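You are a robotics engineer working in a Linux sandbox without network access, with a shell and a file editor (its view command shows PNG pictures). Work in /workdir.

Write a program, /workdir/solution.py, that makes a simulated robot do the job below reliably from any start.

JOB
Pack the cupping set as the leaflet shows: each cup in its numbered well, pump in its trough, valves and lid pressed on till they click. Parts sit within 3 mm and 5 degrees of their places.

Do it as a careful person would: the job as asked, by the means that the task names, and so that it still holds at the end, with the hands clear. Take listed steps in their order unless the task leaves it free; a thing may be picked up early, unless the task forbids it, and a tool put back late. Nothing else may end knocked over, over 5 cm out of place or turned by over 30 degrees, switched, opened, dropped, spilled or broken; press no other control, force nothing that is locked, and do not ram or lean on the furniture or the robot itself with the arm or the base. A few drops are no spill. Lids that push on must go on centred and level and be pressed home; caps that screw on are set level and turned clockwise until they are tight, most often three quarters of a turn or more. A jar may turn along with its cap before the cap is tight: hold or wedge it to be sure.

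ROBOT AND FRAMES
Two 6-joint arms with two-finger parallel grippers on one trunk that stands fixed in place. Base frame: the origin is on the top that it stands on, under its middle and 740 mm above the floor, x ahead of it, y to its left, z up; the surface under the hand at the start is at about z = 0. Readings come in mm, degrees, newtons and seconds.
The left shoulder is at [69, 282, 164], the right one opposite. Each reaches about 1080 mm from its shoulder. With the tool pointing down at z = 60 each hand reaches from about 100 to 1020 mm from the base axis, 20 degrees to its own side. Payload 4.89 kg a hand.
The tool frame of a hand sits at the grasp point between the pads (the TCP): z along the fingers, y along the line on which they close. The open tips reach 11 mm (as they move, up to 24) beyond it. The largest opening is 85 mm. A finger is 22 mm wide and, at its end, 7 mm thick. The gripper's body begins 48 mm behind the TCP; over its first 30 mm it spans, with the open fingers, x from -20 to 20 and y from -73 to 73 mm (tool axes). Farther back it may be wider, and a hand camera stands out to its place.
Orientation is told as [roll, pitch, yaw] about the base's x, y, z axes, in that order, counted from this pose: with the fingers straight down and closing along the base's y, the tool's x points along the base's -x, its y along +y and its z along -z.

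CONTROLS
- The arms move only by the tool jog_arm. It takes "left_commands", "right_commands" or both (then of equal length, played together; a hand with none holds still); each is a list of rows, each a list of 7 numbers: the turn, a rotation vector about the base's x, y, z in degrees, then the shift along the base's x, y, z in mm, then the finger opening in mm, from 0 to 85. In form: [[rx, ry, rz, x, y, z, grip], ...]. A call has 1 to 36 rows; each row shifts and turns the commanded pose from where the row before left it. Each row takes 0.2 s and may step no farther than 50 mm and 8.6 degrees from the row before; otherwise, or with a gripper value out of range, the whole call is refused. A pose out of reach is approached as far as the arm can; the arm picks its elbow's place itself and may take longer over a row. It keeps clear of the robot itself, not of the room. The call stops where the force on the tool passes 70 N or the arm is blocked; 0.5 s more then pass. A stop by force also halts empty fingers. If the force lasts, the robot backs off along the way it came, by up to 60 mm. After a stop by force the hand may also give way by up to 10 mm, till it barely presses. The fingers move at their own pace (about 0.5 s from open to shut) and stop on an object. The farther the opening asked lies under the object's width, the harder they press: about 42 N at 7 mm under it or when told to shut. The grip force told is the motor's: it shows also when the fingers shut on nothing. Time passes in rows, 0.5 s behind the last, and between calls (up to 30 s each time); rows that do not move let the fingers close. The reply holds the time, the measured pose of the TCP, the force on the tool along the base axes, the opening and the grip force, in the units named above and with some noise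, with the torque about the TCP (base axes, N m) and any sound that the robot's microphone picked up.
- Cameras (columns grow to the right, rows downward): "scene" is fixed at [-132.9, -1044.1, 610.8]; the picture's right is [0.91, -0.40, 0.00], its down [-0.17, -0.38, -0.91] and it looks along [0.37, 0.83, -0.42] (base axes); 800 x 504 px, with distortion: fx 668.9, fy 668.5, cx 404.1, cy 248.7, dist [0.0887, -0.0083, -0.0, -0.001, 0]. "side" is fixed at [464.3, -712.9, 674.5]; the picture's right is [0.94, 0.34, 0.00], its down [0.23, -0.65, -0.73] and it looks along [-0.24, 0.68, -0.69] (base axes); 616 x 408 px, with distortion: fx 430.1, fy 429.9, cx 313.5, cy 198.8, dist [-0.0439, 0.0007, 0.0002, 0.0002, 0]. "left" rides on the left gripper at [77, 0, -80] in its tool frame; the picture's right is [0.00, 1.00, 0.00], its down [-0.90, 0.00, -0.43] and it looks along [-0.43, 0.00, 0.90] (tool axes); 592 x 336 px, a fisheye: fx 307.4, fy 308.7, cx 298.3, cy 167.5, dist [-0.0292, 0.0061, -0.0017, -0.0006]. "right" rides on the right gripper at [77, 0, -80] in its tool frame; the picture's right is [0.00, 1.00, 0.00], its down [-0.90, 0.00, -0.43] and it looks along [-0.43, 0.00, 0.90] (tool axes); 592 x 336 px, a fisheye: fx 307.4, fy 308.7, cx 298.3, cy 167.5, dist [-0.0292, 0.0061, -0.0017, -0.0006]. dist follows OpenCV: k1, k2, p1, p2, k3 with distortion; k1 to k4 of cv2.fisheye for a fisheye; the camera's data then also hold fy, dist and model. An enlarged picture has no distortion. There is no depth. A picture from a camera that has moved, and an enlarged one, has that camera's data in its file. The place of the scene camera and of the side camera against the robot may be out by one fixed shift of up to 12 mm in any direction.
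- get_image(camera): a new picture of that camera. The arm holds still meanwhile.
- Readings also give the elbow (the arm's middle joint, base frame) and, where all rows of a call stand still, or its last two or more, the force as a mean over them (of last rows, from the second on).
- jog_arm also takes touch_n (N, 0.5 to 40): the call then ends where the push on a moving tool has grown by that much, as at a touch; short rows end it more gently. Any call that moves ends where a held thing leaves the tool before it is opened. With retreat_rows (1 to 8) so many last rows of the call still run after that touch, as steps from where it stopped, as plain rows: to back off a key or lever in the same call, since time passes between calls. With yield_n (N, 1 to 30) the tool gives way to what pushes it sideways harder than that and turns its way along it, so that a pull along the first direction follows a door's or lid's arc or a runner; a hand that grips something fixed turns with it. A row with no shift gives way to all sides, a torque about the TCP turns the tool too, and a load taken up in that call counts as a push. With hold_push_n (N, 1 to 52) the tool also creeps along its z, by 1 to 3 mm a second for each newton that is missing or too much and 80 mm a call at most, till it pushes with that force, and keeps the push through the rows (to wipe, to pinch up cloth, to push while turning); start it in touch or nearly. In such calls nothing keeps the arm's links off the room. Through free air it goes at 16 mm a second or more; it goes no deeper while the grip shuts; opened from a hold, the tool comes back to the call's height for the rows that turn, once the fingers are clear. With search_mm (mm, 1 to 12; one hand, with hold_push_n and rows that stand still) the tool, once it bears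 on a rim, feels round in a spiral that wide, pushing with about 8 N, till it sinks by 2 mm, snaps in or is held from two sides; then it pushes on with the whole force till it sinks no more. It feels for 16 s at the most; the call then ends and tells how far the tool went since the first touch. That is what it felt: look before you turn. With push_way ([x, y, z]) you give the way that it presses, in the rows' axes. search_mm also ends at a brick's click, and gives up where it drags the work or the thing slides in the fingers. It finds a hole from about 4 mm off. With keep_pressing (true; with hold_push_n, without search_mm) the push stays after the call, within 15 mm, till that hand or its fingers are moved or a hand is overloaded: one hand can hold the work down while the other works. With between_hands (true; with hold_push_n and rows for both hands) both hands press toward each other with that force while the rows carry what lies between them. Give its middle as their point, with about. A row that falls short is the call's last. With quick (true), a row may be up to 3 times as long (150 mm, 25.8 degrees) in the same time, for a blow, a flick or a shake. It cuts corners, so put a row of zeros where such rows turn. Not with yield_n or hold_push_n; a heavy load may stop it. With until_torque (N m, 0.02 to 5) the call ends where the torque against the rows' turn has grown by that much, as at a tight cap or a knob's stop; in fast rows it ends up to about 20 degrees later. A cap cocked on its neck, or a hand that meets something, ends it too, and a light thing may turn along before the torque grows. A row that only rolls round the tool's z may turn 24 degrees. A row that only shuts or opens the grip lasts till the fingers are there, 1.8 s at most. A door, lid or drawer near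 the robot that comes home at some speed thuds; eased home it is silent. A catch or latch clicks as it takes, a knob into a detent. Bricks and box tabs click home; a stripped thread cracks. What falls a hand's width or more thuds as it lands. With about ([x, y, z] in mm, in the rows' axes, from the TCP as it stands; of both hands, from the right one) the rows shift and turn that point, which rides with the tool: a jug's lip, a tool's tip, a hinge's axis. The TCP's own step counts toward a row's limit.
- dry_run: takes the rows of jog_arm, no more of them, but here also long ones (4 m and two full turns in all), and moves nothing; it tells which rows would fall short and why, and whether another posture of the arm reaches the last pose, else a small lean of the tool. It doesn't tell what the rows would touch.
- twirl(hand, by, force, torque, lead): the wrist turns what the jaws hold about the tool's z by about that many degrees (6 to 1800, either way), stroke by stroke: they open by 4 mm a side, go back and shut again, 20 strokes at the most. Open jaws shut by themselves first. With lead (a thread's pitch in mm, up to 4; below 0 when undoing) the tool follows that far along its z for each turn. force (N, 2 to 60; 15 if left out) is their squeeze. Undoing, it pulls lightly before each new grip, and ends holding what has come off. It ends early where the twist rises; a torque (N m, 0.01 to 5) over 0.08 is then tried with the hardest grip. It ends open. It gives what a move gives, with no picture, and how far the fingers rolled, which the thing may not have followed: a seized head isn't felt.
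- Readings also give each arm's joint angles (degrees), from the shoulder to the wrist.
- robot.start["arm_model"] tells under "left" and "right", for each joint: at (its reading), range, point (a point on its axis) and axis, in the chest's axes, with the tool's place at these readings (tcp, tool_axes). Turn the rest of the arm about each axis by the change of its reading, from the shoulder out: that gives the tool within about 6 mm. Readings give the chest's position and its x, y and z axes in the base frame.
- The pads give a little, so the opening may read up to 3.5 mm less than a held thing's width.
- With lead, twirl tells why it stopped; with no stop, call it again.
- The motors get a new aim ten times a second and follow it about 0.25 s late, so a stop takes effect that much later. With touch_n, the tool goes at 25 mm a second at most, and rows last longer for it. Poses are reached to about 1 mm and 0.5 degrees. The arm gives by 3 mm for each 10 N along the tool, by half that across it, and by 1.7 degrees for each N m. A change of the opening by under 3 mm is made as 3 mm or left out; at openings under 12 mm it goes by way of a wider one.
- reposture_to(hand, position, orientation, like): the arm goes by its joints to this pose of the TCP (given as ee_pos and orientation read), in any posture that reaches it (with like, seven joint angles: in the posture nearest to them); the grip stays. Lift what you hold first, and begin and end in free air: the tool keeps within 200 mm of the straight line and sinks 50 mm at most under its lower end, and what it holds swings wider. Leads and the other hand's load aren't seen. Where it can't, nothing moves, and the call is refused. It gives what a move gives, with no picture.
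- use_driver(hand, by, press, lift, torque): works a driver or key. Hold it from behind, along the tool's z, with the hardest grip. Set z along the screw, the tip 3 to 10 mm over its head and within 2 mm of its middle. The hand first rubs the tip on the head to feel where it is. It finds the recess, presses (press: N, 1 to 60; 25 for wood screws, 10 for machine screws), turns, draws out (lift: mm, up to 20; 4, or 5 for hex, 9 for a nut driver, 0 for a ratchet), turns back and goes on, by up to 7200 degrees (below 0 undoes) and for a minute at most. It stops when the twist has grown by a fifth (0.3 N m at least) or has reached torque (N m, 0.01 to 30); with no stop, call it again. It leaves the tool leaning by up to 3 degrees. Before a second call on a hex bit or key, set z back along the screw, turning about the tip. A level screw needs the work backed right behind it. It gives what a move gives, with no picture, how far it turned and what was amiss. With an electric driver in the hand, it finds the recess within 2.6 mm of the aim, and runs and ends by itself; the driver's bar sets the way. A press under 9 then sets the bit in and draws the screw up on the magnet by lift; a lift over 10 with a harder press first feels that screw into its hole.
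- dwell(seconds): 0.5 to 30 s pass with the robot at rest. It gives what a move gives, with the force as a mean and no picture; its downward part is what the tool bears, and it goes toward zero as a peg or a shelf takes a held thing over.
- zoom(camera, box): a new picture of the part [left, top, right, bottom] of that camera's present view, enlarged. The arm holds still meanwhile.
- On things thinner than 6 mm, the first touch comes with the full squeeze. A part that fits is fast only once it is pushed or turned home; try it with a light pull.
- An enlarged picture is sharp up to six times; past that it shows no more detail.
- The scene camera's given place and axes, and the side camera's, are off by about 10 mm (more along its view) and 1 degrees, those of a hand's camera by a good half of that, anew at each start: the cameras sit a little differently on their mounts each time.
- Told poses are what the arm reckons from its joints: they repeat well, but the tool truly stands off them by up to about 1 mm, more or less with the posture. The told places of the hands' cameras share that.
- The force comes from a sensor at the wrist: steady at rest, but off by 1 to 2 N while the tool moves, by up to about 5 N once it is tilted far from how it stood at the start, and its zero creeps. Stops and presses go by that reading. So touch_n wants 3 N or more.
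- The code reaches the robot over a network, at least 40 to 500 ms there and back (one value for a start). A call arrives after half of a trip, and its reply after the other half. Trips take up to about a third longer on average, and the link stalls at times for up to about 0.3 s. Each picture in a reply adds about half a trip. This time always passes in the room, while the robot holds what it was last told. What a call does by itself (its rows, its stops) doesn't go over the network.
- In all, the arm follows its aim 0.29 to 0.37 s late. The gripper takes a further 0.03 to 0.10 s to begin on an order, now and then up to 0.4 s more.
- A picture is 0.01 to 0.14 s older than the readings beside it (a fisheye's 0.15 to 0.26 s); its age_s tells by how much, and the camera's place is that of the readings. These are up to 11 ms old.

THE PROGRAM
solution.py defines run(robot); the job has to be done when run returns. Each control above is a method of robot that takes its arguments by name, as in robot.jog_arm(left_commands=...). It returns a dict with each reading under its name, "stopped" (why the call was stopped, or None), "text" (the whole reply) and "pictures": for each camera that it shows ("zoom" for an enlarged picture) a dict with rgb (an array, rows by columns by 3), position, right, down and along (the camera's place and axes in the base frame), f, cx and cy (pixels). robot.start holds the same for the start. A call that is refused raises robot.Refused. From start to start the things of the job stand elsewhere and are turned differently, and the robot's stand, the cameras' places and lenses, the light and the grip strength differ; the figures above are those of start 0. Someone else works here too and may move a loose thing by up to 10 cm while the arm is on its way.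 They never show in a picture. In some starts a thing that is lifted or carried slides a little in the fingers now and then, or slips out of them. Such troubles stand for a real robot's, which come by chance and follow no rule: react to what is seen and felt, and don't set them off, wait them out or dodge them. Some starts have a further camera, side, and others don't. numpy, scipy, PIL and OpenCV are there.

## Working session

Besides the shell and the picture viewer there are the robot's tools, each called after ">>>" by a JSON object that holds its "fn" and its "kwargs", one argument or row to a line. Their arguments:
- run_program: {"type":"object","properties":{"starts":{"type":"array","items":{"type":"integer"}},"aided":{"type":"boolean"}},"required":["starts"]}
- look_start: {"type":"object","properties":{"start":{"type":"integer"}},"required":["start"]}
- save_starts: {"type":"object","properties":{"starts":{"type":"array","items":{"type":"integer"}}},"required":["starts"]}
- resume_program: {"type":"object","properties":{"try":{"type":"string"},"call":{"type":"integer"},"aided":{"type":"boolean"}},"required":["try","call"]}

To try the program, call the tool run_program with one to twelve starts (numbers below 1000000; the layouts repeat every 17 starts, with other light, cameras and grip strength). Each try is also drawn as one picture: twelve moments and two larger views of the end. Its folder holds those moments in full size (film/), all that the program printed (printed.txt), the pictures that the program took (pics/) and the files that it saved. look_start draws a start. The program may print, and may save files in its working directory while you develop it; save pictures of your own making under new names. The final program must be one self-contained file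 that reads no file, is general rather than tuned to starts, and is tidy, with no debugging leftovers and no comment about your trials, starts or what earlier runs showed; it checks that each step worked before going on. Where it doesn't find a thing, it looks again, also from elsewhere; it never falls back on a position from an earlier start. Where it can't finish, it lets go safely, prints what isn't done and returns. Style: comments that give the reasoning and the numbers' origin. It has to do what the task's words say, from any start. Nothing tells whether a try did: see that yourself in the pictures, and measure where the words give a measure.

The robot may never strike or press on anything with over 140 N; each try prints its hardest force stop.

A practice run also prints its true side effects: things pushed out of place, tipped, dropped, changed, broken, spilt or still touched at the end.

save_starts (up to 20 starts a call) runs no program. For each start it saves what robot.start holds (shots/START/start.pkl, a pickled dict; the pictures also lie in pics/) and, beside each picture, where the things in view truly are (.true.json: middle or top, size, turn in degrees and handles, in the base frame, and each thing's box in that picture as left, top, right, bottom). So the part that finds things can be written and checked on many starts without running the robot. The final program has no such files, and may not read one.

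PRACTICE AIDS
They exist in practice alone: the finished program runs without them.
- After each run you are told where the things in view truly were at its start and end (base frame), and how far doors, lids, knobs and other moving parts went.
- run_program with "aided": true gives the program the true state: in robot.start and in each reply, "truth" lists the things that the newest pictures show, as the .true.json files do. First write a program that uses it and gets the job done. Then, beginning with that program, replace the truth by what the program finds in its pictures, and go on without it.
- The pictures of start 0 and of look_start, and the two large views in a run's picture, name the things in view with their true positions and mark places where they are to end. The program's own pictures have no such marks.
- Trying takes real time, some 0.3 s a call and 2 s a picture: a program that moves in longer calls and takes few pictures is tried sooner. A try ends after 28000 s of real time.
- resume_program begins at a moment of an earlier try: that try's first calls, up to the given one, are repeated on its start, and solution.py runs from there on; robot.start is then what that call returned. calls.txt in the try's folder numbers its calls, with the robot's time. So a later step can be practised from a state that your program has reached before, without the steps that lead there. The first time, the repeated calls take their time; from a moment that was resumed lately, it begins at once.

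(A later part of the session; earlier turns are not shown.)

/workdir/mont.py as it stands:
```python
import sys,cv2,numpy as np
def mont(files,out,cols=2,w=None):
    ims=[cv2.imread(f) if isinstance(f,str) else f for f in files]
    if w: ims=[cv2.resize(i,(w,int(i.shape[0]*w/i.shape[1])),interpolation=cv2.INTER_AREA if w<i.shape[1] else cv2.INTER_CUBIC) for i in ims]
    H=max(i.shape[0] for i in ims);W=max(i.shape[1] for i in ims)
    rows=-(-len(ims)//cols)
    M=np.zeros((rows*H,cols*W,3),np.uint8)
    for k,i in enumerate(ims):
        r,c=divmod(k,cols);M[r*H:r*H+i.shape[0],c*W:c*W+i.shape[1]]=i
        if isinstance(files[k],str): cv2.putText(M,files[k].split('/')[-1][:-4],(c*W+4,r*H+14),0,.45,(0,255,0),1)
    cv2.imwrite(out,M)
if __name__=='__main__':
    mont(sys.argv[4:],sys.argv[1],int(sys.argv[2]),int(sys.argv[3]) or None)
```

```bash
cd /workdir; cat src/e_grips.py
```

```text
# ---------------------------------------------------------------- ways of holding

# tips:  the height in the part's frame to which the pads' lowest corner comes
# wide, shut, free: openings to come down over it, to grip it (7 mm under is the full grip), to let go
# depth: how far it sinks from the rim of its place to its seat
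# drop:  how far over its seat it may be let go, so that the fingers stay off the case
# play:  how far over its seat it may stop and yet be in; on the rim it stops at depth
# hover: its height over the seat for the last look, which has to show the place under it
# lift:  its height over the table on the way; the packed valves reach 84, and the pump may swing down
Handling = namedtuple("Handling", "tips wide shut free depth drop play hover lift")
HANDLING = {VALVE: Handling(2.5, 31, 8.5, 27, 8, 0, 6, 36, 120),
            PUMP: Handling(-8, 37, 18, 35, 9, 6, 7.5, 26, 195),
            LID: Handling(70, 40, 0, 40, 8, 0, 5, 18, 120),
            **{cup: Handling(22, cup.width + 16, cup.width - 8, cup.width + 6, 20, 9, 13, 34, 120) for cup in CUPS}}
HALF_PAD = 11.0


def symmetries(part):
    """The turns about its z that leave a part looking the same."""
    step = 360 if part is PUMP else 180 if part is LID else 15
    return [level((0, 0, 0), yaw) for yaw in range(0, 360, step)]


def spins(thing):
    """The turns about its z by which one grip on a resting thing gives others as good."""
    return [np.eye(4)] if is_lying(thing) else symmetries(thing.part)


def upright_grips(part):
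    """A lean takes the wrist away from the arm's own foot, or the hand away from a neighbour."""
    for pitch in (0, -10, 10, -20, 20, 30, 40):
        axes = tool_axes(0, pitch)
        sine = axes[0, 2]  # a leaning pad reaches deepest with one corner, so that goes near the middle
        yield 0.15 * abs(pitch), (16 * sine, 0, HANDLING[part].tips + HALF_PAD * abs(sine)), axes


def lying_grips(part):
    """Leaning 35 to 55 degrees over a fallen part's top, the hand can stand it up; else only turn it."""
    # The pads' lower corner stays 2.5 mm off the floor, and lies well up the straight part of the wall.
    corner = np.array([min(part.width / 2 - 2.5, 12), 0, 10 if part is VALVE else 28])
    for yaw, pitch in ((0, -35), (180, 55), (0, -60), (180, 70), (0, -80), (180, 110), (180, 130)):
        axes = tool_axes(yaw, pitch)
        yield 0, corner - HALF_PAD * axes[:, 0] * np.sign(axes[0, 0]), axes


def pump_grips():
    """The hand may lean along the barrel and roll about it. From about 30 mm off its balance, it swings."""
    for yaw, pitch, roll, along in itertools.product((0, 180), (0, -12, 12, -25, 25, -33, 33, 40, 48),
                                                     range(-15, 16, 5), range(-24, 25, 8)):
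        axes, rolled = tool_axes(yaw, pitch), turn([roll, 0, 0])
        # A roll lowers one finger's back, 24.5 mm from the axis, and that must stay over the case's insert.
        depth = min(-HANDLING[PUMP].tips, (10.5 - 24.5 * abs(rolled[2, 1])) / rolled[2, 2])
        tips = HALF_PAD * axes[:, 0] * np.sign(round(axes[2, 0], 3)) - UP * depth
        barrel = np.outer(np.arange(-40, 40), [1, 0, 0])
        x, _, z = ((barrel - tips) @ axes).T
        borne = barrel[(np.abs(x) < HALF_PAD) & (z < 0), 0].mean()  # the middle of where the pads touch
        cost = 0.15 * abs(pitch) + 0.4 * abs(roll) + (along / 8) ** 2
        yield cost, rolled @ tips + [PUMP_BALANCE + along - borne, 0, 0], rolled @ axes


def grips(thing):
    """Tool poses in the thing's frame, each with a cost for straying from the upright, centred grip."""
    part = thing.part
    styles = pump_grips() if part is PUMP else lying_grips(part) if is_lying(thing) else upright_grips(part)
    return [(cost, frame(tips - axes[:, 2] * fingertip(part.width), axes)) for cost, tips, axes in styles]


def drawn_back(tool, rise):
    """The tool drawn back along its fingers until it is that much higher."""
    return shifted(tool, tool[:3, 2] * rise / tool[2, 2])


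def awkwardness(arm, tool, opening, obstacles):
    """The cost of a tool pose among obstacles; infinite where the hand or the arm has no room."""
    radial, yaw = length(arm.outward(tool)), arm.twist(tool)[0]
    wound = abs(yaw - arm.bearing(tool))  # the last joint ends at 175, and corrections need some of that
    bulk = apply(tool, HAND_BULK)
    # The leaflet leans away at 54 degrees, from x = 490 at the nearest.
    leaflet = (bulk[:, 0] - 490 - bulk[:, 2] / np.tan(np.radians(54))).max()
    # The trays' rims are 14 mm high; the wrist's joints are 60 mm in radius and must pass over a cup.
    if radial < arm.NEAREST or wound > 165 or leaflet > 25 or bulk[:, 2].min() < 20 or arm.wrist_height(tool) < 140:
        return np.inf
    gap = clearance(tool, opening, obstacles)
    if gap < 0.5:
        return np.inf
    strain = max(0, 280 - radial) + max(0, wound - 145) + max(0, leaflet + 20)
    return 30 / gap + 0.2 * strain + 0.01 * abs(yaw - arm.twist(arm.aim)[0])
```

```bash
cd /workdir; cat src/f_job.py; cat dev/tail.py
```

```text
# ---------------------------------------------------------------- the job

class Unfinished(Exception):
    """The job cannot go on."""


# The leaflet's order, with each part's seat in the case's frame.
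SEATS = ([Thing(cup, level((x, y, WELL_FLOOR))) for cup, (x, y, _) in zip(CUPS, WELLS)]
         + [Thing(VALVE, level((x, y, WELL_FLOOR + VALVE_SEAT))) for x, y, _ in WELLS]
         + [Thing(PUMP, level(PUMP_SEAT)), Thing(LID, level((0, 0, INSERT_TOP)))])
TRIES = 8


def title(seat):
    if seat.part is VALVE:
        return f"valve {1 + [well[:2] for well in WELLS].index(tuple(seat.pose[:2, 3]))}"
    return seat.part.name


def resting_height(part):
    """Where a loose part's underside is expected, and give or take how much. The lid lies on rails."""
    return (10, 6) if part is LID else (TRAY_FLOOR, 1.0 if part is VALVE else 2.0)


def underside(thing):
    return apply(thing.pose, thing.part.points)[:, 2].min()


class Packer:
    """The right arm packs the cups and valves, the left one the pump and the lid, where they can."""

    def __init__(self, robot):
        self.left, self.right = Arm(robot, "left"), Arm(robot, "right")
        self.arm = self.right  # the one at work
        self.case = None    # its pose, as last seen
        self.packed = []    # the seats that are filled
        self.loose = []     # the things seen lying about
        self.homes = {}     # for each part, the place where it was last taken up
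        self.vacated = []   # all such places on the tray of the cups and valves
        self.begun = None   # the seat that was last worked at
        self.upset = False  # whether something may have fallen

    def pack_all(self):
        for arm in (self.left, self.right):
            self.persist([arm], self.calibrate_camera)
        for seat in SEATS:
            self.persist([self.right, self.left] if seat.part in ROUND else [self.left, self.right], self.pack, seat)

    def persist(self, arms, step, *arguments):
        """Repeats a step until it works, with the next of the arms if one has no room for it."""
        for attempt in range(TRIES):
            try:
                if attempt:
                    self.empty_hand()
                self.hand_over(arms[0])
                return step(*arguments)
            except Mishap as mishap:
                print(f"Setback: {mishap}.")
                self.upset = True
                if isinstance(mishap, NoRoom):
                    arms.reverse()
        raise Unfinished("a step failed again and again")

    def empty_hand(self):
        self.arm.rise_to(220)
        if self.arm.load:
            self.put_back()

    def park(self, arm):
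        """Stretched up and turned inward, an arm has its shoulder and its hand out of the other's way."""
        arm.rise_to(240)
        arm.travel(frame((430, 215 * arm.side, 950), tool_axes(0, -90)), grip=85)

    def hand_over(self, arm):
        if arm is not self.arm:
            self.park(self.arm)
            self.arm = arm
            arm.travel(frame((400, 250 * arm.side, 330), DOWN))

    def leave(self):
        """Ends with the hands empty and clear. A load with nowhere to go is lowered until it rests."""
        arm = self.arm
        with contextlib.suppress(Mishap, arm.robot.Refused):
            self.empty_hand()
        with contextlib.suppress(Mishap, arm.robot.Refused):
            if arm.load:
                arm.feel_to(shifted(arm.aim, -UP * arm.aim[2, 3]))
                self.let_go()
            self.park(arm)

    # ---- looking

    def contents(self):
        return [Thing(part, self.case @ pose) for part, pose in self.packed]

    def fixtures(self):
        return [Thing(CASE, self.case)] + self.contents()

    def overlook(self, spot, height, yaw):
        """A picture of a spot on the table from an upright hand, turned as near to yaw as it can."""
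        arm = self.arm
        ahead = 0.36 * (height + 80) - 77  # the free part of the picture is centred 20 degrees ahead
        arm.rise_to(160)
        for change in (0, 45, -45, 90, -90, 135, -135, 180):
            pose = level((*spot, height), yaw + change) @ frame((-ahead, 0, 0), DOWN)
            if length(arm.outward(pose)) > arm.NEAREST + 15 and pose[0, 3] < 520 and arm.reaches(pose):
                arm.grip = arm.grip if arm.load else 85.0
                arm.move(pose)
                return arm.look().past(arm.carried())
        raise NoRoom("a spot cannot be looked at")

    def sweep(self, spots, height, yaws):
        """Pictures of those spots that the arm can look at, from one side after the other."""
        for yaw, spot in itertools.product(yaws, spots):
            with contextlib.suppress(NoRoom):
                yield self.overlook(spot, height, yaw * self.arm.side)

    def find_case(self):
        last = [] if self.case is None else [self.case[:2, 3]]
        for view in self.sweep(last + [(310, y) for y in (80, -80, 240, -260, 420)], 330, (-90, 90, 0)):
            for _, (_, pose) in find_all(view, [CASE], 0, 0.5 if self.arm.mount.any() else 10):
                self.case = level((*pose[:2, 3], 0), heading(pose[:2, 0]))
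                return
        raise Unfinished("the case is nowhere to be seen")

    def calibrate_camera(self):
        """The cameras sit up to 10 mm off their told places, and the wells leave only 1 mm of play."""
        arm = self.arm
        if self.case is None:
            self.find_case()
        views, poses = [], []
        square = heading(self.case[:2, 0])
        nearest = square + 90 * round((arm.twist(arm.aim)[0] - square) / 90)
        for quarter, height in ((0, 270), (0, 170), (1, 170), (2, 270), (2, 170), (3, 200)):
            view = self.overlook(self.case[:2, 3], height, nearest + 90 * quarter)
            support, pose = home_in(view, CASE, self.case, slack=25, rise=10)
            if support < 0.6:
                self.find_case()
                raise Mishap("the case is not where it was")
            views.append(view)
            poses.append(pose)
        mount, case, support = calibrate(views, poses)
        if support < 0.6:
            self.find_case()
            raise Mishap("the views of the case do not agree")
        arm.mount, self.case = mount, case

    def see_case(self, view):
        """Brings the case's pose up to date; if it has been moved far, finds it anew."""
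        view = view.past(self.contents() + self.arm.carried())
        spread = [3, 3, 0.2, 0.03, 0.03, 1.5]
        support, pose = fit([view], CASE, self.case, spread)
        if support < 0.75:
            guess = slide(view, CASE, self.case, 15)[1]
            rough = fit([view], CASE, guess, spread, reach=6)[1]
            support, pose = best([(support, pose), fit([view], CASE, guess, spread, rough)])
        if support < 0.5:
            self.arm.rise_to(220)
            self.find_case()
            raise Mishap("the case is not where it was")
        self.case = level((*pose[:2, 3], 0), heading(pose[:2, 0]))

    def see_loose(self, view, part):
        """Notes the loose things of a part's tray that a view shows, and forgets those that are gone."""
        view = view.past(self.contents())
        for kinds in (CUPS, [VALVE]) if part in ROUND else ([PUMP], [LID]):
            floor, rise = resting_height(kinds[0])
            found = find_all(view.past([Thing(CASE, self.case)]), kinds, floor, rise, fallen=part if self.upset else None)
            seen = [thing for _, thing in found if not self.in_case(thing)]
            if self.upset and part in kinds:  # it may have fallen onto the case
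                cups = [packed for packed in self.contents() if packed.part in CUPS and part in ROUND]
                seen += [thing for _, thing in find_all(view, [part], INSERT_TOP, 3 * rise, fallen=part)
                         if self.in_case(thing) and not any(overlap(thing, cup) for cup in cups)]
            self.loose = seen + [old for old in self.loose if old.part not in kinds or not (
                view.share_shown(old) > 0.9 or any(overlap(old, new) for new in seen))]

    def in_case(self, thing):
        return (np.abs(apply(inverse(self.case), middle_of(thing))[:2]) < LIP_INSIDE).all()

    def see_load(self, view):
        """Measures how the part sits in the fingers: it may have slid down between them, or swung."""
        part, held = self.arm.load
        expected, across = view.tool @ held, view.tool[:3, 1]
        ahead = unit(np.cross(across, UP))
        axes = np.column_stack([ahead, across, np.cross(ahead, across)])
        # Too little of a valve shows to tell more than its height, but it is too light to swing.
        spread = [0.05, 0.2, 2, 0.2, 0.2, 0.2] if part is VALVE else [2, 0.2, 3, 0.2, 3, 0.2]
        support, pose = fit([view], part, expected, spread, axes=axes)
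        if support < (0.4 if part is VALVE else 0.6):
            guesses = [nudged(expected, np.array([0, 0, -sag, 0, swing, 0]), axes) for sag in (0, 3, 6, 9, 12)
                       for swing in ([0] if part is VALVE else (0, -5, 5, -10, 10))]
            guesses.sort(key=lambda guess: -slide(view, part, guess, 0)[0])
            other = best(fit([view], part, guess, spread, axes=axes) for guess in guesses[:4])
            if other[0] > support + 0.1:
                support, pose = other
        if support > 0.4:
            self.arm.load = Thing(part, inverse(view.tool) @ pose)
        elif part is not VALVE:
            raise Mishap(f"the {part.name} has shifted too far in the fingers")

    def see_nipple(self, view, seat):
        """A cup has play in its well, so a valve is aimed at the cup itself. Returns its offset."""
        cup, pose = next(thing for thing in self.packed if (thing.pose[:2, 3] == seat.pose[:2, 3]).all())
        view = view.past([Thing(CASE, self.case)] + self.arm.carried())
        support, seen = fit([view], cup, self.case @ pose, [1.5, 1.5, 0.1, 0.05, 0.05, 1])
        if support < 0.35:
            raise Mishap(f"{cup.name} cannot be made out in its well")
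        return (seen - self.case @ pose)[:3, 3] * [1, 1, 0]

    def sits(self, seat, views):
        """Whether the views show the part within 3 mm and 5 degrees of its seat."""
        self.see_case(views[-1].past([Thing(seat.part, self.case @ seat.pose)]))
        views = [view.past(self.fixtures() if seat.part in CUPS else []) for view in views]
        expected = self.case @ seat.pose
        spread = [2, 2, 4, 2, 3, 2] if len(views) > 1 else [2, 2, 0.7, 1, 1, 2]
        support, pose = fit(views, seat.part, expected, spread, axes=expected[:3, :3])
        slant = tilt(pose) if seat.part in ROUND else length(turn_vector(pose @ inverse(expected)))
        if seat.part is PUMP and tilt(pose) > 2.5:  # with its handle on the rim, it leans by 4 degrees
            return False
        # The edges of an empty seat bear out up to half of an outline, and a cup's is faint on white.
        return support > (0.5 if seat.part in CUPS else 0.62) and length((pose - expected)[:3, 3]) < 3 and slant < 5

    # ---- picking

    def search(self, part):
        """Looks over the part's tray, then all around for where it may have fallen, at last from near."""
        side = -1 if part in ROUND else 1
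        tray = [(320, y * side) for y in (300, 110, 500)]
        around = tray + [(320, y * side) for y in (-80, -270)]
        near = [(x, y * side) for y in range(600, -400, -150) for x in (220, 420)]
        for spots, height, yaws in ((tray, 330, [-90]), (around, 330, [90, 180, 0]), (near, 200, [-90, 90])):
            for view in self.sweep(spots, height, yaws):
                self.see_loose(view, part)
                if any(thing.part is part for thing in self.loose):
                    return
            self.upset = True
        raise Unfinished(f"no {part.name} is to be seen")

    def seat_places(self, seat):
        """The poses in which a part may be set into its seat, each with an extra cost."""
        return [(0, self.case @ seat.pose @ spin) for spin in symmetries(seat.part)]

    def spare_places(self, part):
        """Places known to be free and flat: where it came from, or for the pump the emptied tray."""
        if part is PUMP:
            middle = [*np.mean(self.vacated, axis=0), TRAY_FLOOR]
            return [(0, shifted(stance, middle)) for stance in stances(part)[::5]]
        home = self.homes[part]
        places = [(0, home @ spin) for spin in symmetries(part)]
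        if part in ROUND:  # a fallen one that cannot be stood up at once is laid so that it can
            places.append((100, shifted(lying(part, heading(home[:2, 3] - self.arm.foot)), home[:3, 3])))
        return places

    def rank_places(self, part, grip, places, obstacles):
        """The places at which the hand has room with this grip, as (cost, pose), the best first."""
        handling = HANDLING[part]
        tools = [shifted(pose, UP * (handling.drop + 1)) @ grip for _, pose in places]
        costs = [(extra + awkwardness(self.arm, tool, handling.free, obstacles), pose)
                 for (extra, pose), tool in zip(places, tools)]
        return sorted((entry for entry in costs if entry[0] < np.inf), key=first)

    def choose_grip(self, thing, places):
        """The grip, in the thing's frame, with the most room both where it lies and where it is to go."""
        arm, (part, pose) = self.arm, thing
        obstacles = self.fixtures() + [other for other in self.loose if other is not thing]
        options = []
        for cost, grip in grips(thing):
            turned = [spin @ grip for spin in spins(thing)]
            costs = [awkwardness(arm, pose @ g, HANDLING[part].wide, obstacles) for g in turned]
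            if min(costs) < np.inf:
                for there, _ in self.rank_places(part, grip, places, obstacles)[:1]:
                    options += [(cost + here + there, g) for here, g in zip(costs, turned) if here < np.inf]
        for _, grip in sorted(options, key=first)[:200]:
            tool = pose @ grip
            if arm.reaches(drawn_back(tool, 110), shifted(tool, -UP * 2), shifted(tool, UP * 110)):
                return grip
        return None

    def plan_grip(self, thing, seat):
        """A grip, and whether it serves for the seat. If not, it serves to set the thing down better."""
        part, spot = thing.part, middle_of(thing)[:2]
        if is_lying(thing):
            self.homes.setdefault(part, level((*spot, underside(thing))))
        elif (grip := self.choose_grip(thing, self.seat_places(seat))) is not None:
            return grip, True
        if is_lying(thing) or (part is PUMP and length(spot - np.mean(self.vacated, axis=0)) > 30):
            if (grip := self.choose_grip(thing, self.spare_places(part))) is not None:
                return grip, False
        self.forget(thing)
        raise NoRoom(f"the {self.arm.name} hand has no room to grip the {part.name}")

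    def forget(self, thing):
        self.loose = [other for other in self.loose if other is not thing]
< truncated lines 296-321 >
...          if serves:
                        return
                    self.put_back()
                    break
        raise Mishap(f"the {part.name} is never where it was last seen")

    def reach_round(self, thing, tool, far_view):
        """Brings the open fingers down round the thing. Returns its pose and the tool's, as then known."""
        arm, (part, seen) = self.arm, thing
        grip = inverse(seen) @ tool
        # A last look from just over its top: it must still be there, and two views tell its height.
        over = apply(seen, part.points)[:, 2].max() + 14 - apply(tool, UP * fingertip(part.width))[2]
        if arm.feel_to(drawn_back(tool, over)):
            raise Mishap(f"the fingers met something above the {part.name}")
        arm.jog(arm.still(2))
        views = [far_view, arm.look(middle_of(thing), 2.5 * part.radius)]
        spread = resting_spread(thing, 3, resting_height(part)[1])
        spread[5] = 2 if len(spins(thing)) < 3 else 0.01  # an upright round part shows no yaw
        if fit(views[1:], part, seen, spread)[0] < BORNE_OUT:
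            raise Mishap(f"the {part.name} is no longer under the fingers")
        pose = fit(views, part, seen, spread)[1]
        arm.move(drawn_back(pose @ grip, over))
        if arm.feel_to(pose @ grip) and arm.pose[2, 3] > (pose @ grip)[2, 3] + 3:
            raise Mishap(f"the fingers met something on their way down to the {part.name}")
        if part is VALVE and arm.feel_to(shifted(arm.aim, -UP * 12), step=3):
            # It is too small for the pictures to tell whether it stands on the tray or on the table.
            floor = apply(arm.pose, np.vstack(finger_points(arm.opening)))[:, 2].min()
            change = floor - underside(Thing(part, pose))
            if abs(change) > 2.5:
                spread[2] = 0.3
                pose = fit(views, part, shifted(pose, UP * change), spread, pose)[1]
            arm.move(shifted(arm.aim, UP * 4), pose @ grip, step=4)
        return pose, pose @ grip

    def grasp(self, thing, tool, far_view):
        arm, part = self.arm, thing.part
        pose, tool = self.reach_round(thing, tool, far_view)
        arm.jog(arm.still(1))
        off = inverse(arm.pose) @ tool
        arm.set_grip(HANDLING[part].shut)
        if abs(arm.opening - part.width) > 3.5:
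            arm.set_grip(HANDLING[part].wide)
            raise Mishap(f"the fingers did not close on the {part.name}")
        # The pads centre and square the part; along them it stays as it stood.
        along = frame(off[:3, 3] * [1, 0, 1], turn(turn_vector(off) * [0, 1, 0]))
        arm.load = Thing(part, along @ inverse(tool) @ pose)
        if part not in self.homes or not (is_lying(thing) or self.in_case(thing)):
            self.homes[part] = pose
            self.vacated += [pose[:2, 3]] if part in ROUND else []
        arm.rise_to(arm.aim[2, 3] + HANDLING[part].lift - underside(thing))
        if part is LID and arm.aim[0, 3] > 380:  # it needs 153 mm to turn, which the leaflet does not leave
            arm.travel(shifted(arm.aim, [380 - arm.aim[0, 3], 0, 0]))

    # ---- placing

    def holding(self, pose, height=0.0):
        """The tool pose that puts the load at a pose, or that high above it."""
        return shifted(pose, UP * height) @ inverse(self.arm.load.pose)

    def carry(self, places):
        """Takes the load to above the place at which the hand has the most room, and returns that."""
        arm, (part, held) = self.arm, self.arm.load
        for _, pose in self.rank_places(part, inverse(held), places, self.fixtures() + self.loose):
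            above = self.holding(pose, HANDLING[part].lift - underside(Thing(part, pose)))
            if arm.reaches(above, self.holding(pose)):
                arm.move(above)
                return pose
        raise NoRoom(f"the {arm.name} hand has no room to set the {part.name} down")

    def let_go(self):
        """Opens the fingers, and draws them straight up until they are clear of the part."""
        arm = self.arm
        opening, arm.load = HANDLING[arm.load.part].free, None
        arm.set_grip(opening)
        arm.rise_to(arm.aim[2, 3] + 45)

    def put_back(self):
        arm, part = self.arm, self.arm.load.part
        pose = self.carry(self.spare_places(part))
        if arm.feel_to(self.holding(pose, 20)) or arm.feel_to(self.holding(pose, -8), step=3):
            arm.move(shifted(arm.aim, UP * 2))
        self.let_go()
        self.loose.append(Thing(part, pose))
        arm.rise_to(160)

    def aim_at(self, seat, place):
        """From just over the seat, measures the load in the fingers and the seat. Returns the seat's pose."""
        arm, part = self.arm, seat.part
        hover = self.holding(self.case @ place, HANDLING[part].hover)
        if part is VALVE:  # it would hide the nipple, if it were not held back from the camera's side
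            hover = shifted(hover, -18 * unit(hover[:3, 0] * [1, 1, 0]))
        if arm.feel_to(hover):
            raise Mishap(f"the {part.name} met something on its way down")
        arm.jog(arm.still(1))
        view = arm.look(apply(self.case @ place, UP * 15), 50) if part is VALVE else arm.look()
        self.see_load(view)
        if part is VALVE:
            return shifted(self.case @ place, self.see_nipple(view, seat))
        self.see_case(view)
        return self.case @ place

    def insert(self, seat):
        """Lowers the load into its seat. Returns the pose at which it went in."""
        arm, part = self.arm, seat.part
        handling = HANDLING[part]
        place = inverse(self.case) @ self.carry(self.seat_places(seat))
        view = arm.look()
        self.see_load(view)
        self.see_case(view)
        arm.move(self.holding(self.case @ place, 104 - place[2, 3]))  # fast only while it is above all else
        # After a miss it is measured again; if it misses once more, the places around are tried.
        for x, y in ((0, 0), (0, 0), (1.5, 0), (-1.5, 0), (0, 1.5), (0, -1.5), (3, 0), (-3, 0)):
            target = self.aim_at(seat, place)
            ahead = unit(arm.aim[:3, 0] * [1, 1, 0])
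            aimed = shifted(target, x * ahead + y * np.cross(UP, ahead))
            # It goes down until it rests, unless the fingers would come down on the case before that.
            stop = next((height for height in range(handling.drop) if clearance(
                self.holding(aimed, height), handling.free, self.fixtures()) > 1.5), handling.drop)
            arm.settle(self.holding(aimed, handling.depth + 6), arm.load.pose[:3, 3], 0.3 if part is LID else 0.7)
            arm.sounds = ""
            arm.feel_to(shifted(arm.aim, UP * ((stop or -6) - handling.depth - 6)), step=3)
            if (arm.pose @ arm.load.pose - target)[2, 3] < handling.play and not (part is PUMP and self.swung()):
                return target
            arm.rise_to(arm.aim[2, 3] + 8)
        raise Mishap(f"the {part.name} does not go in")

    def swung(self):
        """If the pump's handle catches on the rim, the pump turns in the fingers and no touch is felt."""
        before = self.arm.load.pose
        self.see_load(self.arm.look())
        return length(turn_vector(self.arm.load.pose @ inverse(before))) > 1.5

    def press_home(self, part, pose):
        """Presses on the middle of the top with shut fingertips. Catches take up to 45 N."""
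        arm = self.arm
        top = apply(pose, UP * part.points[:, 2].max()) + UP * fingertip(0)
        tool = frame(top, tool_axes(arm.twist(arm.aim)[0]))
        if length(arm.outward(tool)) < arm.NEAREST:
            tool = frame(top + (UP + arm.aim[:3, 2]) * -fingertip(0), arm.aim[:3, :3])
        arm.travel(shifted(tool, UP * 18), grip=0)
        arm.jog(arm.still(2))
        if not arm.feel_to(shifted(tool, -UP * 6), step=3):
            raise Mishap(f"the {part.name} is not under the fingers")
        arm.press((22, 32, 42, 51))
        if not arm.clicked():
            raise Mishap(f"the {part.name} does not click")

    def inspect(self, seat):
        """Whether the part sits in its seat, looking from up to three sides.

        A touch or a click has told the height of the other parts; the pump's takes two views.
        """
        needed, views = 2 if seat.part is PUMP else 1, []
        yaws = self.arm.side * self.arm.twist(self.arm.aim)[0] + np.array([0, 180, 90])
        for view in self.sweep([(self.case @ seat.pose)[:2, 3]], 260 if seat.part is LID else 170, yaws):
            views.append(view)
            if len(views) >= needed and self.sits(seat, views[-needed:]):
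                return True
        return False

    def pack(self, seat):
        arm, part = self.arm, seat.part
        if self.begun is seat and self.inspect(seat):  # an earlier try has left it in its place
            pose = self.case @ seat.pose
        else:
            self.pick(seat)
            self.begun, arm.sounds = seat, ""
            pose = self.insert(seat)
            self.let_go()
        if part in (VALVE, LID) and not arm.clicked():
            self.press_home(part, pose)
        if not self.inspect(seat):
            raise Mishap(f"the {title(seat)} does not sit in its place")
        self.packed.append(seat)
        self.loose = [thing for thing in self.loose if thing.part is not part or part is VALVE]
        self.upset = False


def run(robot):
    packer = Packer(robot)
    try:
        packer.pack_all()
        print("The cupping set is packed.")
    except (Unfinished, Mishap, robot.Refused) as reason:
        missing = [title(seat) for seat in SEATS[len(packer.packed):]]
        print(f"Not finished: {reason}. Still to pack: {', '.join(missing)}.")
    packer.leave()


# ======== development logging (not part of the final program)
import pickle, traceback, time as _time
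np.set_printoptions(suppress=True, precision=1, linewidth=200)
LOG, NOW, EVENTS = [], {}, []
def note(*a):
    EVENTS.append('%6.1f ' % NOW.get('clock', 0) + ' '.join(str(x) for x in a))
_print = print
def print(*a):
    note('>>>', *a); _print('%.0f' % NOW.get('clock', 0), *a)
def sh(p): return np.r_[p[:3, 3], heading(p[:3, 0]), tilt(p)]
class Spy:
    def __init__(s, robot): s.r = robot; s.start = robot.start; s.Refused = robot.Refused; s.n = 0
    def __getattr__(s, name):
        def call(**k):
            reply = getattr(s.r, name)(**k); s.n += 1
            NOW['clock'] = reply.get('clock', NOW.get('clock', 0)); NOW['reply'] = reply
            if name == 'dry_run':
                if 'every row' not in reply['text']: note('dry', reply['text'][:200].replace('\n', ' '))
            elif reply.get('heard') or (reply['stopped'] and 'as was asked' not in reply['stopped']): note('#%d' % s.n, name, reply['stopped'], reply.get('heard'))
            NOW['call'] = s.n
            return reply
        return call
def truth_of(part, near):
    key = {'cup 1': 'largest suction cup', 'cup 2': 'large suction cup', 'cup 3': 'middle suction cup', 'cup 4': 'small suction cup', 'cup 5': 'smallest suction cup',
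           'valve': 'yellow valve', 'pump': 'hand suction pump', 'lid': 'cupping case lid', 'case': 'cupping case'}[part.name]
    T = [t for t in NOW.get('truth') or [] if t['name'] == key]
    return min(T, key=lambda t: length(np.array(t['centre']) - near)) if T else None
def vs(part, pose):
    m = apply(pose, part.middle); t = truth_of(part, m)
    return '' if t is None else 'err %s yaw %.1f/%.0f tilt %.1f/%.0f' % (m - t['centre'], heading(pose[:2, 0]), t['yaw'], tilt(pose), t['tilt'])
def inhand(load, tool):
    t = truth_of(load.part, apply(tool @ load.pose, load.part.middle))
    return '' if t is None else 'moved %s' % (apply(inverse(tool), t['centre']) - NOW['held'])
_look = Arm.look
def look(self, *a, **k):
    v = _look(self, *a, **k); r = NOW['reply']; NOW['truth'] = r.get('truth')
    pic = dict(r['pictures']['zoom']); pic['rgb'] = None
    tag = [f.name for f in traceback.extract_stack()[:-1] if not f.name.startswith(('w_', 'call'))][-2:]
    P = NOW['packer']; 
    LOG.append(dict(tag='/'.join(tag), hand=self.name, mp=self.pose[:3, 3], open=self.opening, pic=pic, truth=r.get('truth'), mount=self.mount, call=NOW['call'], clock=NOW['clock'],
                    load=self.load and (self.load.part.name, self.load.pose), case=P.case, packed=len(P.packed), loose=[(t.part.name, t.pose) for t in P.loose]))
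    note('pic', len(LOG) - 1, '#%d' % NOW['call'], LOG[-1]['tag'], sh(self.pose @ frame(axes=DOWN)))
    return v
Arm.look = look
_fit = fit
def fit(*a, **k):
    r = _fit(*a, **k); NOW['support'] = max(r[0], NOW.get('support', 0)); NOW['last'] = r; return r
def spy(cls, name, after):
    f = getattr(cls, name)
    def w_(self, *a, **k):
        NOW['support'] = 0; r = f(self, *a, **k); t = after(self, r, *a)
        if t is not None: note('  ', name, t)
        return r
    setattr(cls, name, w_)
S = lambda: 's%.2f' % NOW['support']
spy(Packer, 'see_case', lambda s, r, *a: f'{S()} {sh(s.case)} {vs(CASE, s.case)}')
spy(Packer, 'see_load', lambda s, r, v: f'{S()} {s.arm.load.pose[:3, 3]} pitch {np.degrees(np.arctan2(s.arm.load.pose[0, 2], -s.arm.load.pose[2, 2])):.1f} {vs(s.arm.load.part, v.tool @ s.arm.load.pose)} {inhand(s.arm.load, v.tool)}')
spy(Packer, 'see_nipple', lambda s, r, *a: f'{S()} {r}')
spy(Packer, 'sits', lambda s, r, seat, v: f'{r} s{NOW["last"][0]:.2f} {(NOW["last"][1] - s.case @ seat.pose)[:3, 3]} {vs(seat.part, NOW["last"][1])}')
spy(Packer, 'see_loose', lambda s, r, *a: ' '.join('%s(%.0f,%.0f)' % (t.part.name[0] + t.part.name[4:5].strip('e'), *middle_of(t)[:2]) for t in s.loose))
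spy(Packer, 'calibrate_camera', lambda s, r: f'{s.arm.mount.round(2).tolist()} {sh(s.case)} {vs(CASE, s.case)}')
spy(Packer, 'grasp', lambda s, r, t, *a: NOW.update(held=apply(s.arm.load.pose, t.part.middle)) or f'{t.part.name} open {s.arm.opening} held {s.arm.load.pose[:3, 3]}')
spy(Packer, 'reach_round', lambda s, r, t, *a: f'{S()} {vs(t.part, r[0])} tool {sh(r[1] @ frame(axes=DOWN))}')
spy(Packer, 'park', lambda s, r, a: f'{a.name} {a.pose[:3, 3]} {NOW["reply"].get(a.name + "_joint angles")}')
spy(Arm, 'settle', lambda s, r, g, p, l: f'{apply(s.pose, p) - apply(g, p)} {turn_vector(s.pose @ inverse(g))}')
spy(Arm, 'feel_to', lambda s, r, *a: r and f'touch z {(s.pose @ s.load.pose)[2, 3] if s.load else s.pose[2, 3] - fingertip(s.opening):.1f}' or None)
_jog = Arm.jog
def jog(self, rows, **o):
    want = self.aim
    for row in rows: want = nudged(want, np.roll(row[:6], 3))
    try: return _jog(self, rows, **o)
    finally:
        off = length((want - self.pose)[:3, 3])
        if off > 5 and not o: note('   astray %.1f' % off, sh(want @ frame(axes=DOWN)))
Arm.jog = jog
_init = Packer.__init__
def init(self, robot): _init(self, robot); NOW['packer'] = self
Packer.__init__ = init
_run = run
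def run(robot):
    try: _run(Spy(robot))
    except Exception: print(traceback.format_exc())
    finally:
        pickle.dump(LOG, open('log.pkl', 'wb')); open('events.txt', 'w').write('\n'.join(EVENTS) + '\n')
```

```bash
cd /workdir; sed -n 288,325p src/f_job.py; cat dev/h.py
```

```text
        if is_lying(thing) or (part is PUMP and length(spot - np.mean(self.vacated, axis=0)) > 30):
            if (grip := self.choose_grip(thing, self.spare_places(part))) is not None:
                return grip, False
        self.forget(thing)
        raise NoRoom(f"the {self.arm.name} hand has no room to grip the {part.name}")

    def forget(self, thing):
        self.loose = [other for other in self.loose if other is not thing]

    def pick(self, seat):
        """Takes up a part for the seat. One that has fallen over is first stood up."""
        arm, part = self.arm, seat.part
        wide = HANDLING[part].wide
        for _ in range(TRIES):
            if not any(thing.part is part for thing in self.loose):
                self.search(part)
            thing = min((thing for thing in self.loose if thing.part is part),
                        key=lambda thing: (is_lying(thing), length(middle_of(thing) - self.case[:3, 3])))
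            grip, serves = self.plan_grip(thing, seat)
            arm.rise_to(140)
            arm.travel(drawn_back(thing.pose @ grip, 110), wide)
            # It, or a neighbour, may have been moved while the hand was on its way.
            view = arm.look(middle_of(thing))
            self.forget(thing)
            self.see_loose(view, part)
            for seen in [new for new in self.loose if new.part is part]:
                turns = [seen.pose @ spin @ grip for spin in spins(seen)]
                tool = min(turns, key=lambda tool: length(turn_vector(tool @ inverse(arm.aim))))
                others = self.fixtures() + [other for other in self.loose if other is not seen]
                if (length(middle_of(seen) - middle_of(thing)) < 8 and clearance(tool, wide, others) > 0
                        and length(turn_vector(tool @ inverse(arm.aim))) < 10):
                    self.forget(seen)
                    self.grasp(seen, tool, view)
                    if serves:
                        return
                    self.put_back()
                    break
        raise Mishap(f"the {part.name} is never where it was last seen")
"""offline helpers"""
import sys,pickle,glob,time
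sys.path.insert(0,'/workdir')
from mont import mont
for f in sorted(glob.glob('/workdir/src/[a-c]_*.py')): exec(compile(open(f).read(),f,'exec'))
np.set_printoptions(suppress=True,precision=2,linewidth=170)
M0={'right':np.array([0.03,-2.5,-7.83,-0.11,1.03,-0.51]),'left':np.array([2.71,8.43,-8.61,-0.05,0.33,-0.02])}
M0={k:np.r_[v[:3],CAMERA[:3,:3]@v[3:]] for k,v in M0.items()}
def old(r): return pickle.load(open(glob.glob('/workdir/runs/%s_*/log.pkl'%r)[0],'rb'))
def V(e,m=None): return View(e['pic'],e['mp'],e['open'],M0[e['hand']] if m is None else m)
COL={'white':(0,0,255),'hollow':(0,128,255),'plain':(255,0,255),'red':(0,255,0),'yellow':(255,0,0),'teal':(0,255,255),'glass':(0,200,0),'clear':(0,220,220)}
def draw(view,items,z=1,hand=False,label='',crop=None):
    im=cv2.resize(view.rgb[:,:,::-1].copy(),None,fx=z,fy=z,interpolation=cv2.INTER_CUBIC)
    P=lambda u:tuple(int(round(x)) for x in ((u+.5)*z-.5)*16)
    for part,pose in items:
        for pts,n,t in part.edges(view,pose):
            for u in view.project(apply(pose,pts)): cv2.circle(im,P(u),14,COL[t],-1,cv2.LINE_AA,4)
    if hand:
        for _,s in view.blockers[:6]:
            u=view.project(apply(view.tool,s.points)); h=cv2.convexHull(np.clip(u*z,-3e3,3e3).astype('i')); cv2.polylines(im,[h],True,(0,0,255),1)
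    if crop:
        part,pose=items[0]; m=apply(pose,part.middle); u=view.project(m)*z; r=crop*view.scale(m)*z
        im=cv2.getRectSubPix(im,(int(2*r),int(2*r)),tuple(map(float,u))); im=cv2.resize(im,(592,592),interpolation=cv2.INTER_CUBIC)
    cv2.putText(im,label,(4,20),0,.6,(0,255,0),2)
    return im
def show(p): return np.r_[p[:3,3],heading(p[:3,0]),tilt(p)]
FLAT=[5,5,.01,.01,.01,3]
for f in sorted(glob.glob('/workdir/src/[d-f]_*.py')): exec(compile(open(f).read(),f,'exec'))
PARTS={p.name:p for p in CUPS+[VALVE,PUMP,LID,CASE]}
TRUE={'cup 1': 'largest suction cup', 'cup 2': 'large suction cup', 'cup 3': 'middle suction cup', 'cup 4': 'small suction cup', 'cup 5': 'smallest suction cup','valve': 'yellow valve', 'pump': 'hand suction pump', 'lid': 'cupping case lid', 'case': 'cupping case'}
class E(dict):
    __getattr__=dict.get
    def view(s,mount=None):
        p=dict(s['pic']); p['rgb']=cv2.imread(s.file)[:,:,::-1].copy()
        return View(p,s.mp,s.open,s.mount if mount is None else mount)
    def contents(s): return [Thing(p,s.case@q) for p,q in SEATS[:s.packed]]
    def true(s,part,near=None):
        T=[t for t in s.truth or [] if t['name']==TRUE[part.name]]
        return min(T,key=lambda t:0 if near is None else length(np.array(t['centre'])-near)) if T else None
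def new(r):
    d=glob.glob('/workdir/runs/%s'%r+('' if '_' in r else '_*'))[0]; L=[E(e) for e in pickle.load(open(d+'/log.pkl','rb'))]
    F=sorted(glob.glob(d+'/pics/*_zoom.png'),key=lambda f:int(f.split('/')[-1].split('_')[0]))
    for e,f in zip(L,F[len(F)-len(L):]): e['file']=f
    return L
```

```bash
cd /workdir; grep -v "^ *[0-9.]* dry" runs/028_start32/events.txt | cut -c1-190 | tail -n +18; echo; grep -v "^ *[0-9.]* dry" runs/028_start36/events.txt | cut -c1-190 | sed -n 18,50p
```

```text
  82.8    park right [ 429.5 -215.   950.4] [24.4, -11.4, 0.0, 57.8, 136.4, 114.4, 0.1]
  91.6 pic 13 #58 sweep/overlook [ 369.8  350.1  329.9 -135.     0. ]
  91.6    see_loose l(467,290) p(266,236)
  97.8 pic 14 #62 pack/pick [266.  215.8 144.6 -89.4  12. ]
  97.8    see_loose p(267,236) l(467,290)
 103.8 pic 15 #65 grasp/reach_round [266.5 231.1  69.4 -89.4  11.9]
 107.6    reach_round s0.00 err [-0.2 -0.7 -0.4] yaw -89.4/-89 tilt 0.1/0 tool [266.8 238.6  35.2 -89.4  11.9]
 112.9    grasp pump open 27.7 held [-7.2  0.  17.4]
 117.0 pic 16 #73 pack/insert [388.1  -5.5 228.  166.2  11.9]
 117.0    see_load s0.72 [-7.2  0.2 18.1] pitch 12.3 err [-0.1  0.2 -1.2] yaw 166.2/166 tilt 0.5/0 moved [ 0.4  0.3 -0.5]
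 117.0    see_case s0.98 [345.2 -35.5   0.  165.7   0. ] err [ 0.2  0.5 -0. ] yaw 165.7/166 tilt 0.0/0
 122.7 pic 17 #77 insert/aim_at [388.7  -5.1  76.8 165.8  12.2]
 122.7    see_load s0.62 [-7.2  0.3 18.1] pitch 12.3 err [-0.5 -0.6 -1.5] yaw 165.8/166 tilt 0.0/0 moved [ 0.6 -0.3 -0.7]
 122.7    see_case s0.73 [344.8 -36.1   0.  165.7   0. ] err [-0.2 -0.1  0. ] yaw 165.7/166 tilt 0.0/0
 122.7 MISS injected
 125.2    settle [-0.2  0.3  0.3] [ 0.3  0.1 -0.1]
 127.0 pic 18 #80 insert/swung [385.9  -5.   56.3 165.7  12.9]
 127.0    see_load s0.64 [-7.2  0.3 18.3] pitch 11.7 err [-0.1 -0.5 -1.1] yaw 165.6/166 tilt 1.5/2 moved [ 0.1 -0.2 -0.3]
 134.4 pic 19 #86 sweep/overlook [397.5  -8.5 170.4 165.7   0.1]
 140.5 pic 20 #89 sweep/overlook [373.   -2.1 170.1 -14.4   0.1]
 140.5    see_case s0.86 [345.1 -35.9   0.  165.8   0. ] err [0.1 0.1 0. ] yaw 165.8/166 tilt 0.0/0
 140.5    sits False s0.60 [-0.1 -0.   2.1] err [ 2.4 -0.9 -1.9] yaw 165.4/166 tilt 1.5/4
 144.5 pic 21 #92 sweep/overlook [ 388.5    7.7  169.7 -104.1    0.2]
 144.5    see_case s0.97 [345.4 -36.    0.  165.7   0. ] err [0.4 0.  0. ] yaw 165.7/166 tilt 0.0/0
 144.5    sits False s0.81 [-2.4  0.6  3. ] err [ 0.4 -0.4 -1. ] yaw 165.4/166 tilt 3.7/4
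 144.5 >>> Setback: the pump does not sit in its place.
 148.1 pic 22 #96 sweep/overlook [ 388.8    7.3  170.1 -104.1    0.2]
 154.2 pic 23 #99 sweep/overlook [382.7 -16.9 169.8  75.9   0.1]
 154.2    see_case s0.89 [345.  -35.5   0.  165.7   0. ] err [0.  0.5 0. ] yaw 165.7/166 tilt 0.0/0
 154.2    sits False s0.75 [-1.8  0.4  3.5] err [ 0.6 -0.1 -0.5] yaw 165.7/166 tilt 3.0/4
 158.2 pic 24 #102 sweep/overlook [373.5  -2.1 170.3 -14.    0.1]
 158.2    see_case s0.88 [345.4 -35.9   0.  165.8   0. ] err [0.4 0.1 0. ] yaw 165.8/166 tilt 0.0/0
 158.2    sits False s0.86 [-2.4  0.8  3.4] err [ 0.4 -0.1 -0.6] yaw 165.5/166 tilt 3.6/4
 162.9 pic 25 #105 sweep/overlook [ 369.3  349.5  330.2 -135.1    0.1]
 162.9    see_loose l(467,290)
 167.4 pic 26 #108 sweep/overlook [320.4 180.2 330.6 -90.    0. ]
 167.4    see_loose l(466,286) p(381,1)
 175.2 pic 27 #112 pack/pick [387.   -0.7 169.3 -16.5   0.2]
 175.2    see_loose p(383,-4) l(466,286)
 180.6 pic 28 #116 pack/pick [389.6  -5.9 163.6 -14.8   0.1]
 180.6    see_loose p(384,-4) l(466,286)
 187.5 pic 29 #119 grasp/reach_round [390.   -6.2  90.3 -14.8   0.2]
 191.3    reach_round s0.00 err [ 0.8 -0.2  2.4] yaw 165.3/166 tilt 0.3/4 tool [390.5  -6.   53.3 -14.7   0.3]
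 196.4    grasp pump open 27.7 held [ 7.   0.  16.1]
 197.9 pic 30 #127 pack/insert [392.2  -6.4 225.2 -14.3   0.1]
 197.9    see_load s0.90 [ 7.5  0.  18.5] pitch 4.7 err [ 0.   0.5 -0.3] yaw 165.7/166 tilt 5.0/4 moved [ 0.4 -0.4  2.1]
 197.9    see_case s0.96 [345.  -35.6   0.  165.8   0. ] err [0.  0.4 0. ] yaw 165.8/166 tilt 0.0/0
 203.6 pic 31 #131 insert/aim_at [393.9  -7.4  75.  -14.3   4.7]
 203.6    see_load s0.92 [ 7.5  0.  18.5] pitch 4.8 err [ 0.2 -0.2  0.2] yaw 165.6/166 tilt 1.4/1 moved [0.7 0.2 2.6]
 203.6    see_case s0.86 [345.1 -36.    0.  165.8   0. ] err [ 0.1 -0.   0. ] yaw 165.8/166 tilt 0.0/0
 215.6    settle [-0.2 -0.1  0.2] [-0.1  0.1  0.1]
 217.4 pic 32 #138 insert/swung [393.9  -7.1  51.8 -14.1   4.8]
 217.4    see_load s0.86 [ 7.5  0.1 18.5] pitch 4.7 err [ 0.2  0.2 -0. ] yaw 165.8/166 tilt 1.2/1 moved [ 0.6 -0.1  2.4]
 224.2 pic 33 #144 sweep/overlook [373.1  -1.3 170.3 -14.    0.2]
 230.3 pic 34 #147 sweep/overlook [397.4  -8.1 170.3 165.7   0.1]
 230.3    see_case s0.91 [344.7 -35.9   0.  165.7   0. ] err [-0.3  0.1  0. ] yaw 165.7/166 tilt 0.0/0
 230.3    sits True s0.82 [-0.1 -1.1 -0.2] err [-0.   0.  -0.2] yaw 166.5/167 tilt 0.1/0
 237.4 pic 35 #151 pack/pick [461.9 288.8 211.5  18.2   1.9]
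 237.4    see_loose l(467,289)
 243.0 pic 36 #154 grasp/reach_round [468.1 289.2 148.   18.6   0.5]
 247.1    reach_round s0.00 err [-0.5 -1.1  1. ] yaw 18.6/-161 tilt 1.0/1 tool [467.3 289.1 108.   18.6   1. ]
 253.5    grasp lid open 15.8 held [ 0.2 -0.  94.7]
 256.4 pic 37 #164 pack/insert [344.6 -36.1 214.8 -14.2   0.1]
 256.4    see_load s0.60 [ 0.4  0.1 98.9] pitch -0.3 err [-0.4 -0.1  1.4] yaw -14.5/166 tilt 1.0/0 moved [-0.3  0.1  5.6]
 256.4    see_case s0.92 [345.4 -35.7   0.  165.8   0. ] err [ 0.4  0.3 -0. ] yaw 165.8/166 tilt 0.0/0
 262.2 pic 38 #168 insert/aim_at [345.6 -35.8 143.3 -13.7   0.6]
 262.2    see_load s0.72 [ 0.4 -0.  98.8] pitch -0.3 err [-1.  -0.1  2. ] yaw -14.0/166 tilt 1.4/1 moved [-0.9  0.2  6.1]
 262.2    see_case s0.91 [345.4 -36.1   0.  165.7   0. ] err [ 0.4 -0.1  0. ] yaw 165.7/166 tilt 0.0/0
 267.0    settle [ 0.2 -0.2  0.6] [-0.1 -0.2 -0.1]
 268.9    feel_to touch z 29.1
 277.2    feel_to touch z 122.0
 279.6 #178 jog_arm None snap
 284.6 pic 39 #183 sweep/overlook [301.3 -24.6 260.3 -14.    0.2]
 284.6    see_case s0.80 [345.3 -36.1   0.  165.8   0. ] err [ 0.3 -0.1  0. ] yaw 165.8/166 tilt 0.0/0
 284.6    sits True s0.95 [-1.   0.3  0.8] err [-0.7  0.   0.3] yaw 165.8/166 tilt 0.2/0
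 284.6 >>> The cupping set is packed.
 289.5    park left [429.7 215.2 950.8] [24.6, -11.2, 0.0, 57.8, 136.6, 114.7, 0.1]

  76.5    park right [ 429.7 -215.4  949.7] [24.3, -11.5, 0.0, 58.1, 136.6, 114.2, 0.0]
  84.9 pic 13 #57 sweep/overlook [ 369.5  349.3  330.2 -134.8    0.3]
  84.9    see_loose l(410,444) p(275,465)
  90.6 pic 14 #71 pack/pick [262.6 531.4 146.7 -80.   25. ]
  90.6    see_loose p(274,465) l(410,444)
  97.0 pic 15 #74 grasp/reach_round [269.7 495.2  67.5 -80.   25. ]
  97.0 >>> Setback: the pump is no longer under the fingers.
 102.5 pic 16 #78 sweep/overlook [ 369.9  349.3  330.1 -135.     0.2]
 102.5    see_loose l(410,444) p(258,439)
 109.2 pic 17 #92 pack/pick [269.  322.8 145.7 -75.2  40.3]
 109.2    see_loose p(259,439) l(410,444)
 116.6 pic 18 #95 grasp/reach_round [263.  390.7  64.7 -75.2  40.3]
 120.2    reach_round s0.00 err [-0.5  0.  -0. ] yaw 100.9/101 tilt 0.2/0 tool [261.5 415.7  35.2 -74.9  40.4]
 125.2    grasp pump open 28.1 held [ 6.6 -0.  28.9]
 128.3 pic 19 #103 pack/insert [ 282.9   73.5  227.6 -153.8   40.1]
 128.3    see_load s0.92 [ 6.4  0.3 28.4] pitch 40.7 err [-0.1 -0.4  1. ] yaw 22.1/22 tilt 0.8/0 moved [-0.6 -0.1  0.3]
 128.3    see_case s0.95 [319.4 130.5   0.   21.5   0. ] err [-0.6  0.5  0. ] yaw 21.5/22 tilt 0.0/0
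 133.4 pic 20 #107 insert/aim_at [ 282.2   74.5   74.4 -154.4   41. ]
 133.4    see_load s0.91 [ 6.4  0.3 28.3] pitch 40.6 err [-0.5 -0.7  0.2] yaw 21.3/22 tilt 0.0/1 moved [ 0.2 -0.2 -0.1]
 133.4    see_case s0.96 [319.8 129.7   0.   21.5   0. ] err [-0.2 -0.3  0. ] yaw 21.5/22 tilt 0.0/0
 133.4 MISS injected
 135.7    settle [-0.  -0.2 -0. ] [ 0.1 -0.2  0.3]
 137.1 pic 21 #110 insert/swung [ 280.4   73.2   55.1 -154.5   40.6]
 137.1    see_load s0.89 [ 6.1  0.3 28.6] pitch 43.0 err [-0.4 -0.1  0.2] yaw 21.0/21 tilt 2.7/2 moved [-0.4  0.4  0.2]
 140.5 pic 22 #114 insert/aim_at [ 281.8   73.4   73.9 -153.7   43.2]
 140.5    see_load s0.90 [ 6.1  0.3 28.6] pitch 43.2 err [-0.3 -0.5  0.1] yaw 21.5/22 tilt 0.6/0 moved [-0.2 -0.   0.1]
 140.5    see_case s0.97 [319.9 129.7   0.   21.5   0. ] err [-0.1 -0.3  0. ] yaw 21.5/22 tilt 0.0/0
 142.7    settle [ 0.  -0.3  0.2] [ 0.2 -0.   0. ]
 144.1 pic 23 #117 insert/swung [ 282.3   73.6   53.9 -153.9   43.5]
 144.1    see_load s0.91 [ 6.1  0.3 28.7] pitch 43.2 err [ 0.3 -0.2  0.2] yaw 21.5/22 tilt 0.9/0 moved [-0.8  0.1 -0.3]
 151.3 pic 24 #123 sweep/overlook [ 317.6   86.2  170.4 -156.5    0.1]
 157.2 pic 25 #126 sweep/overlook [293.5  75.3 169.8  23.3   0.2]
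 157.2    see_case s0.84 [319.8 129.6   0.   21.4   0. ] err [-0.2 -0.4  0. ] yaw 21.4/22 tilt 0.0/0
```

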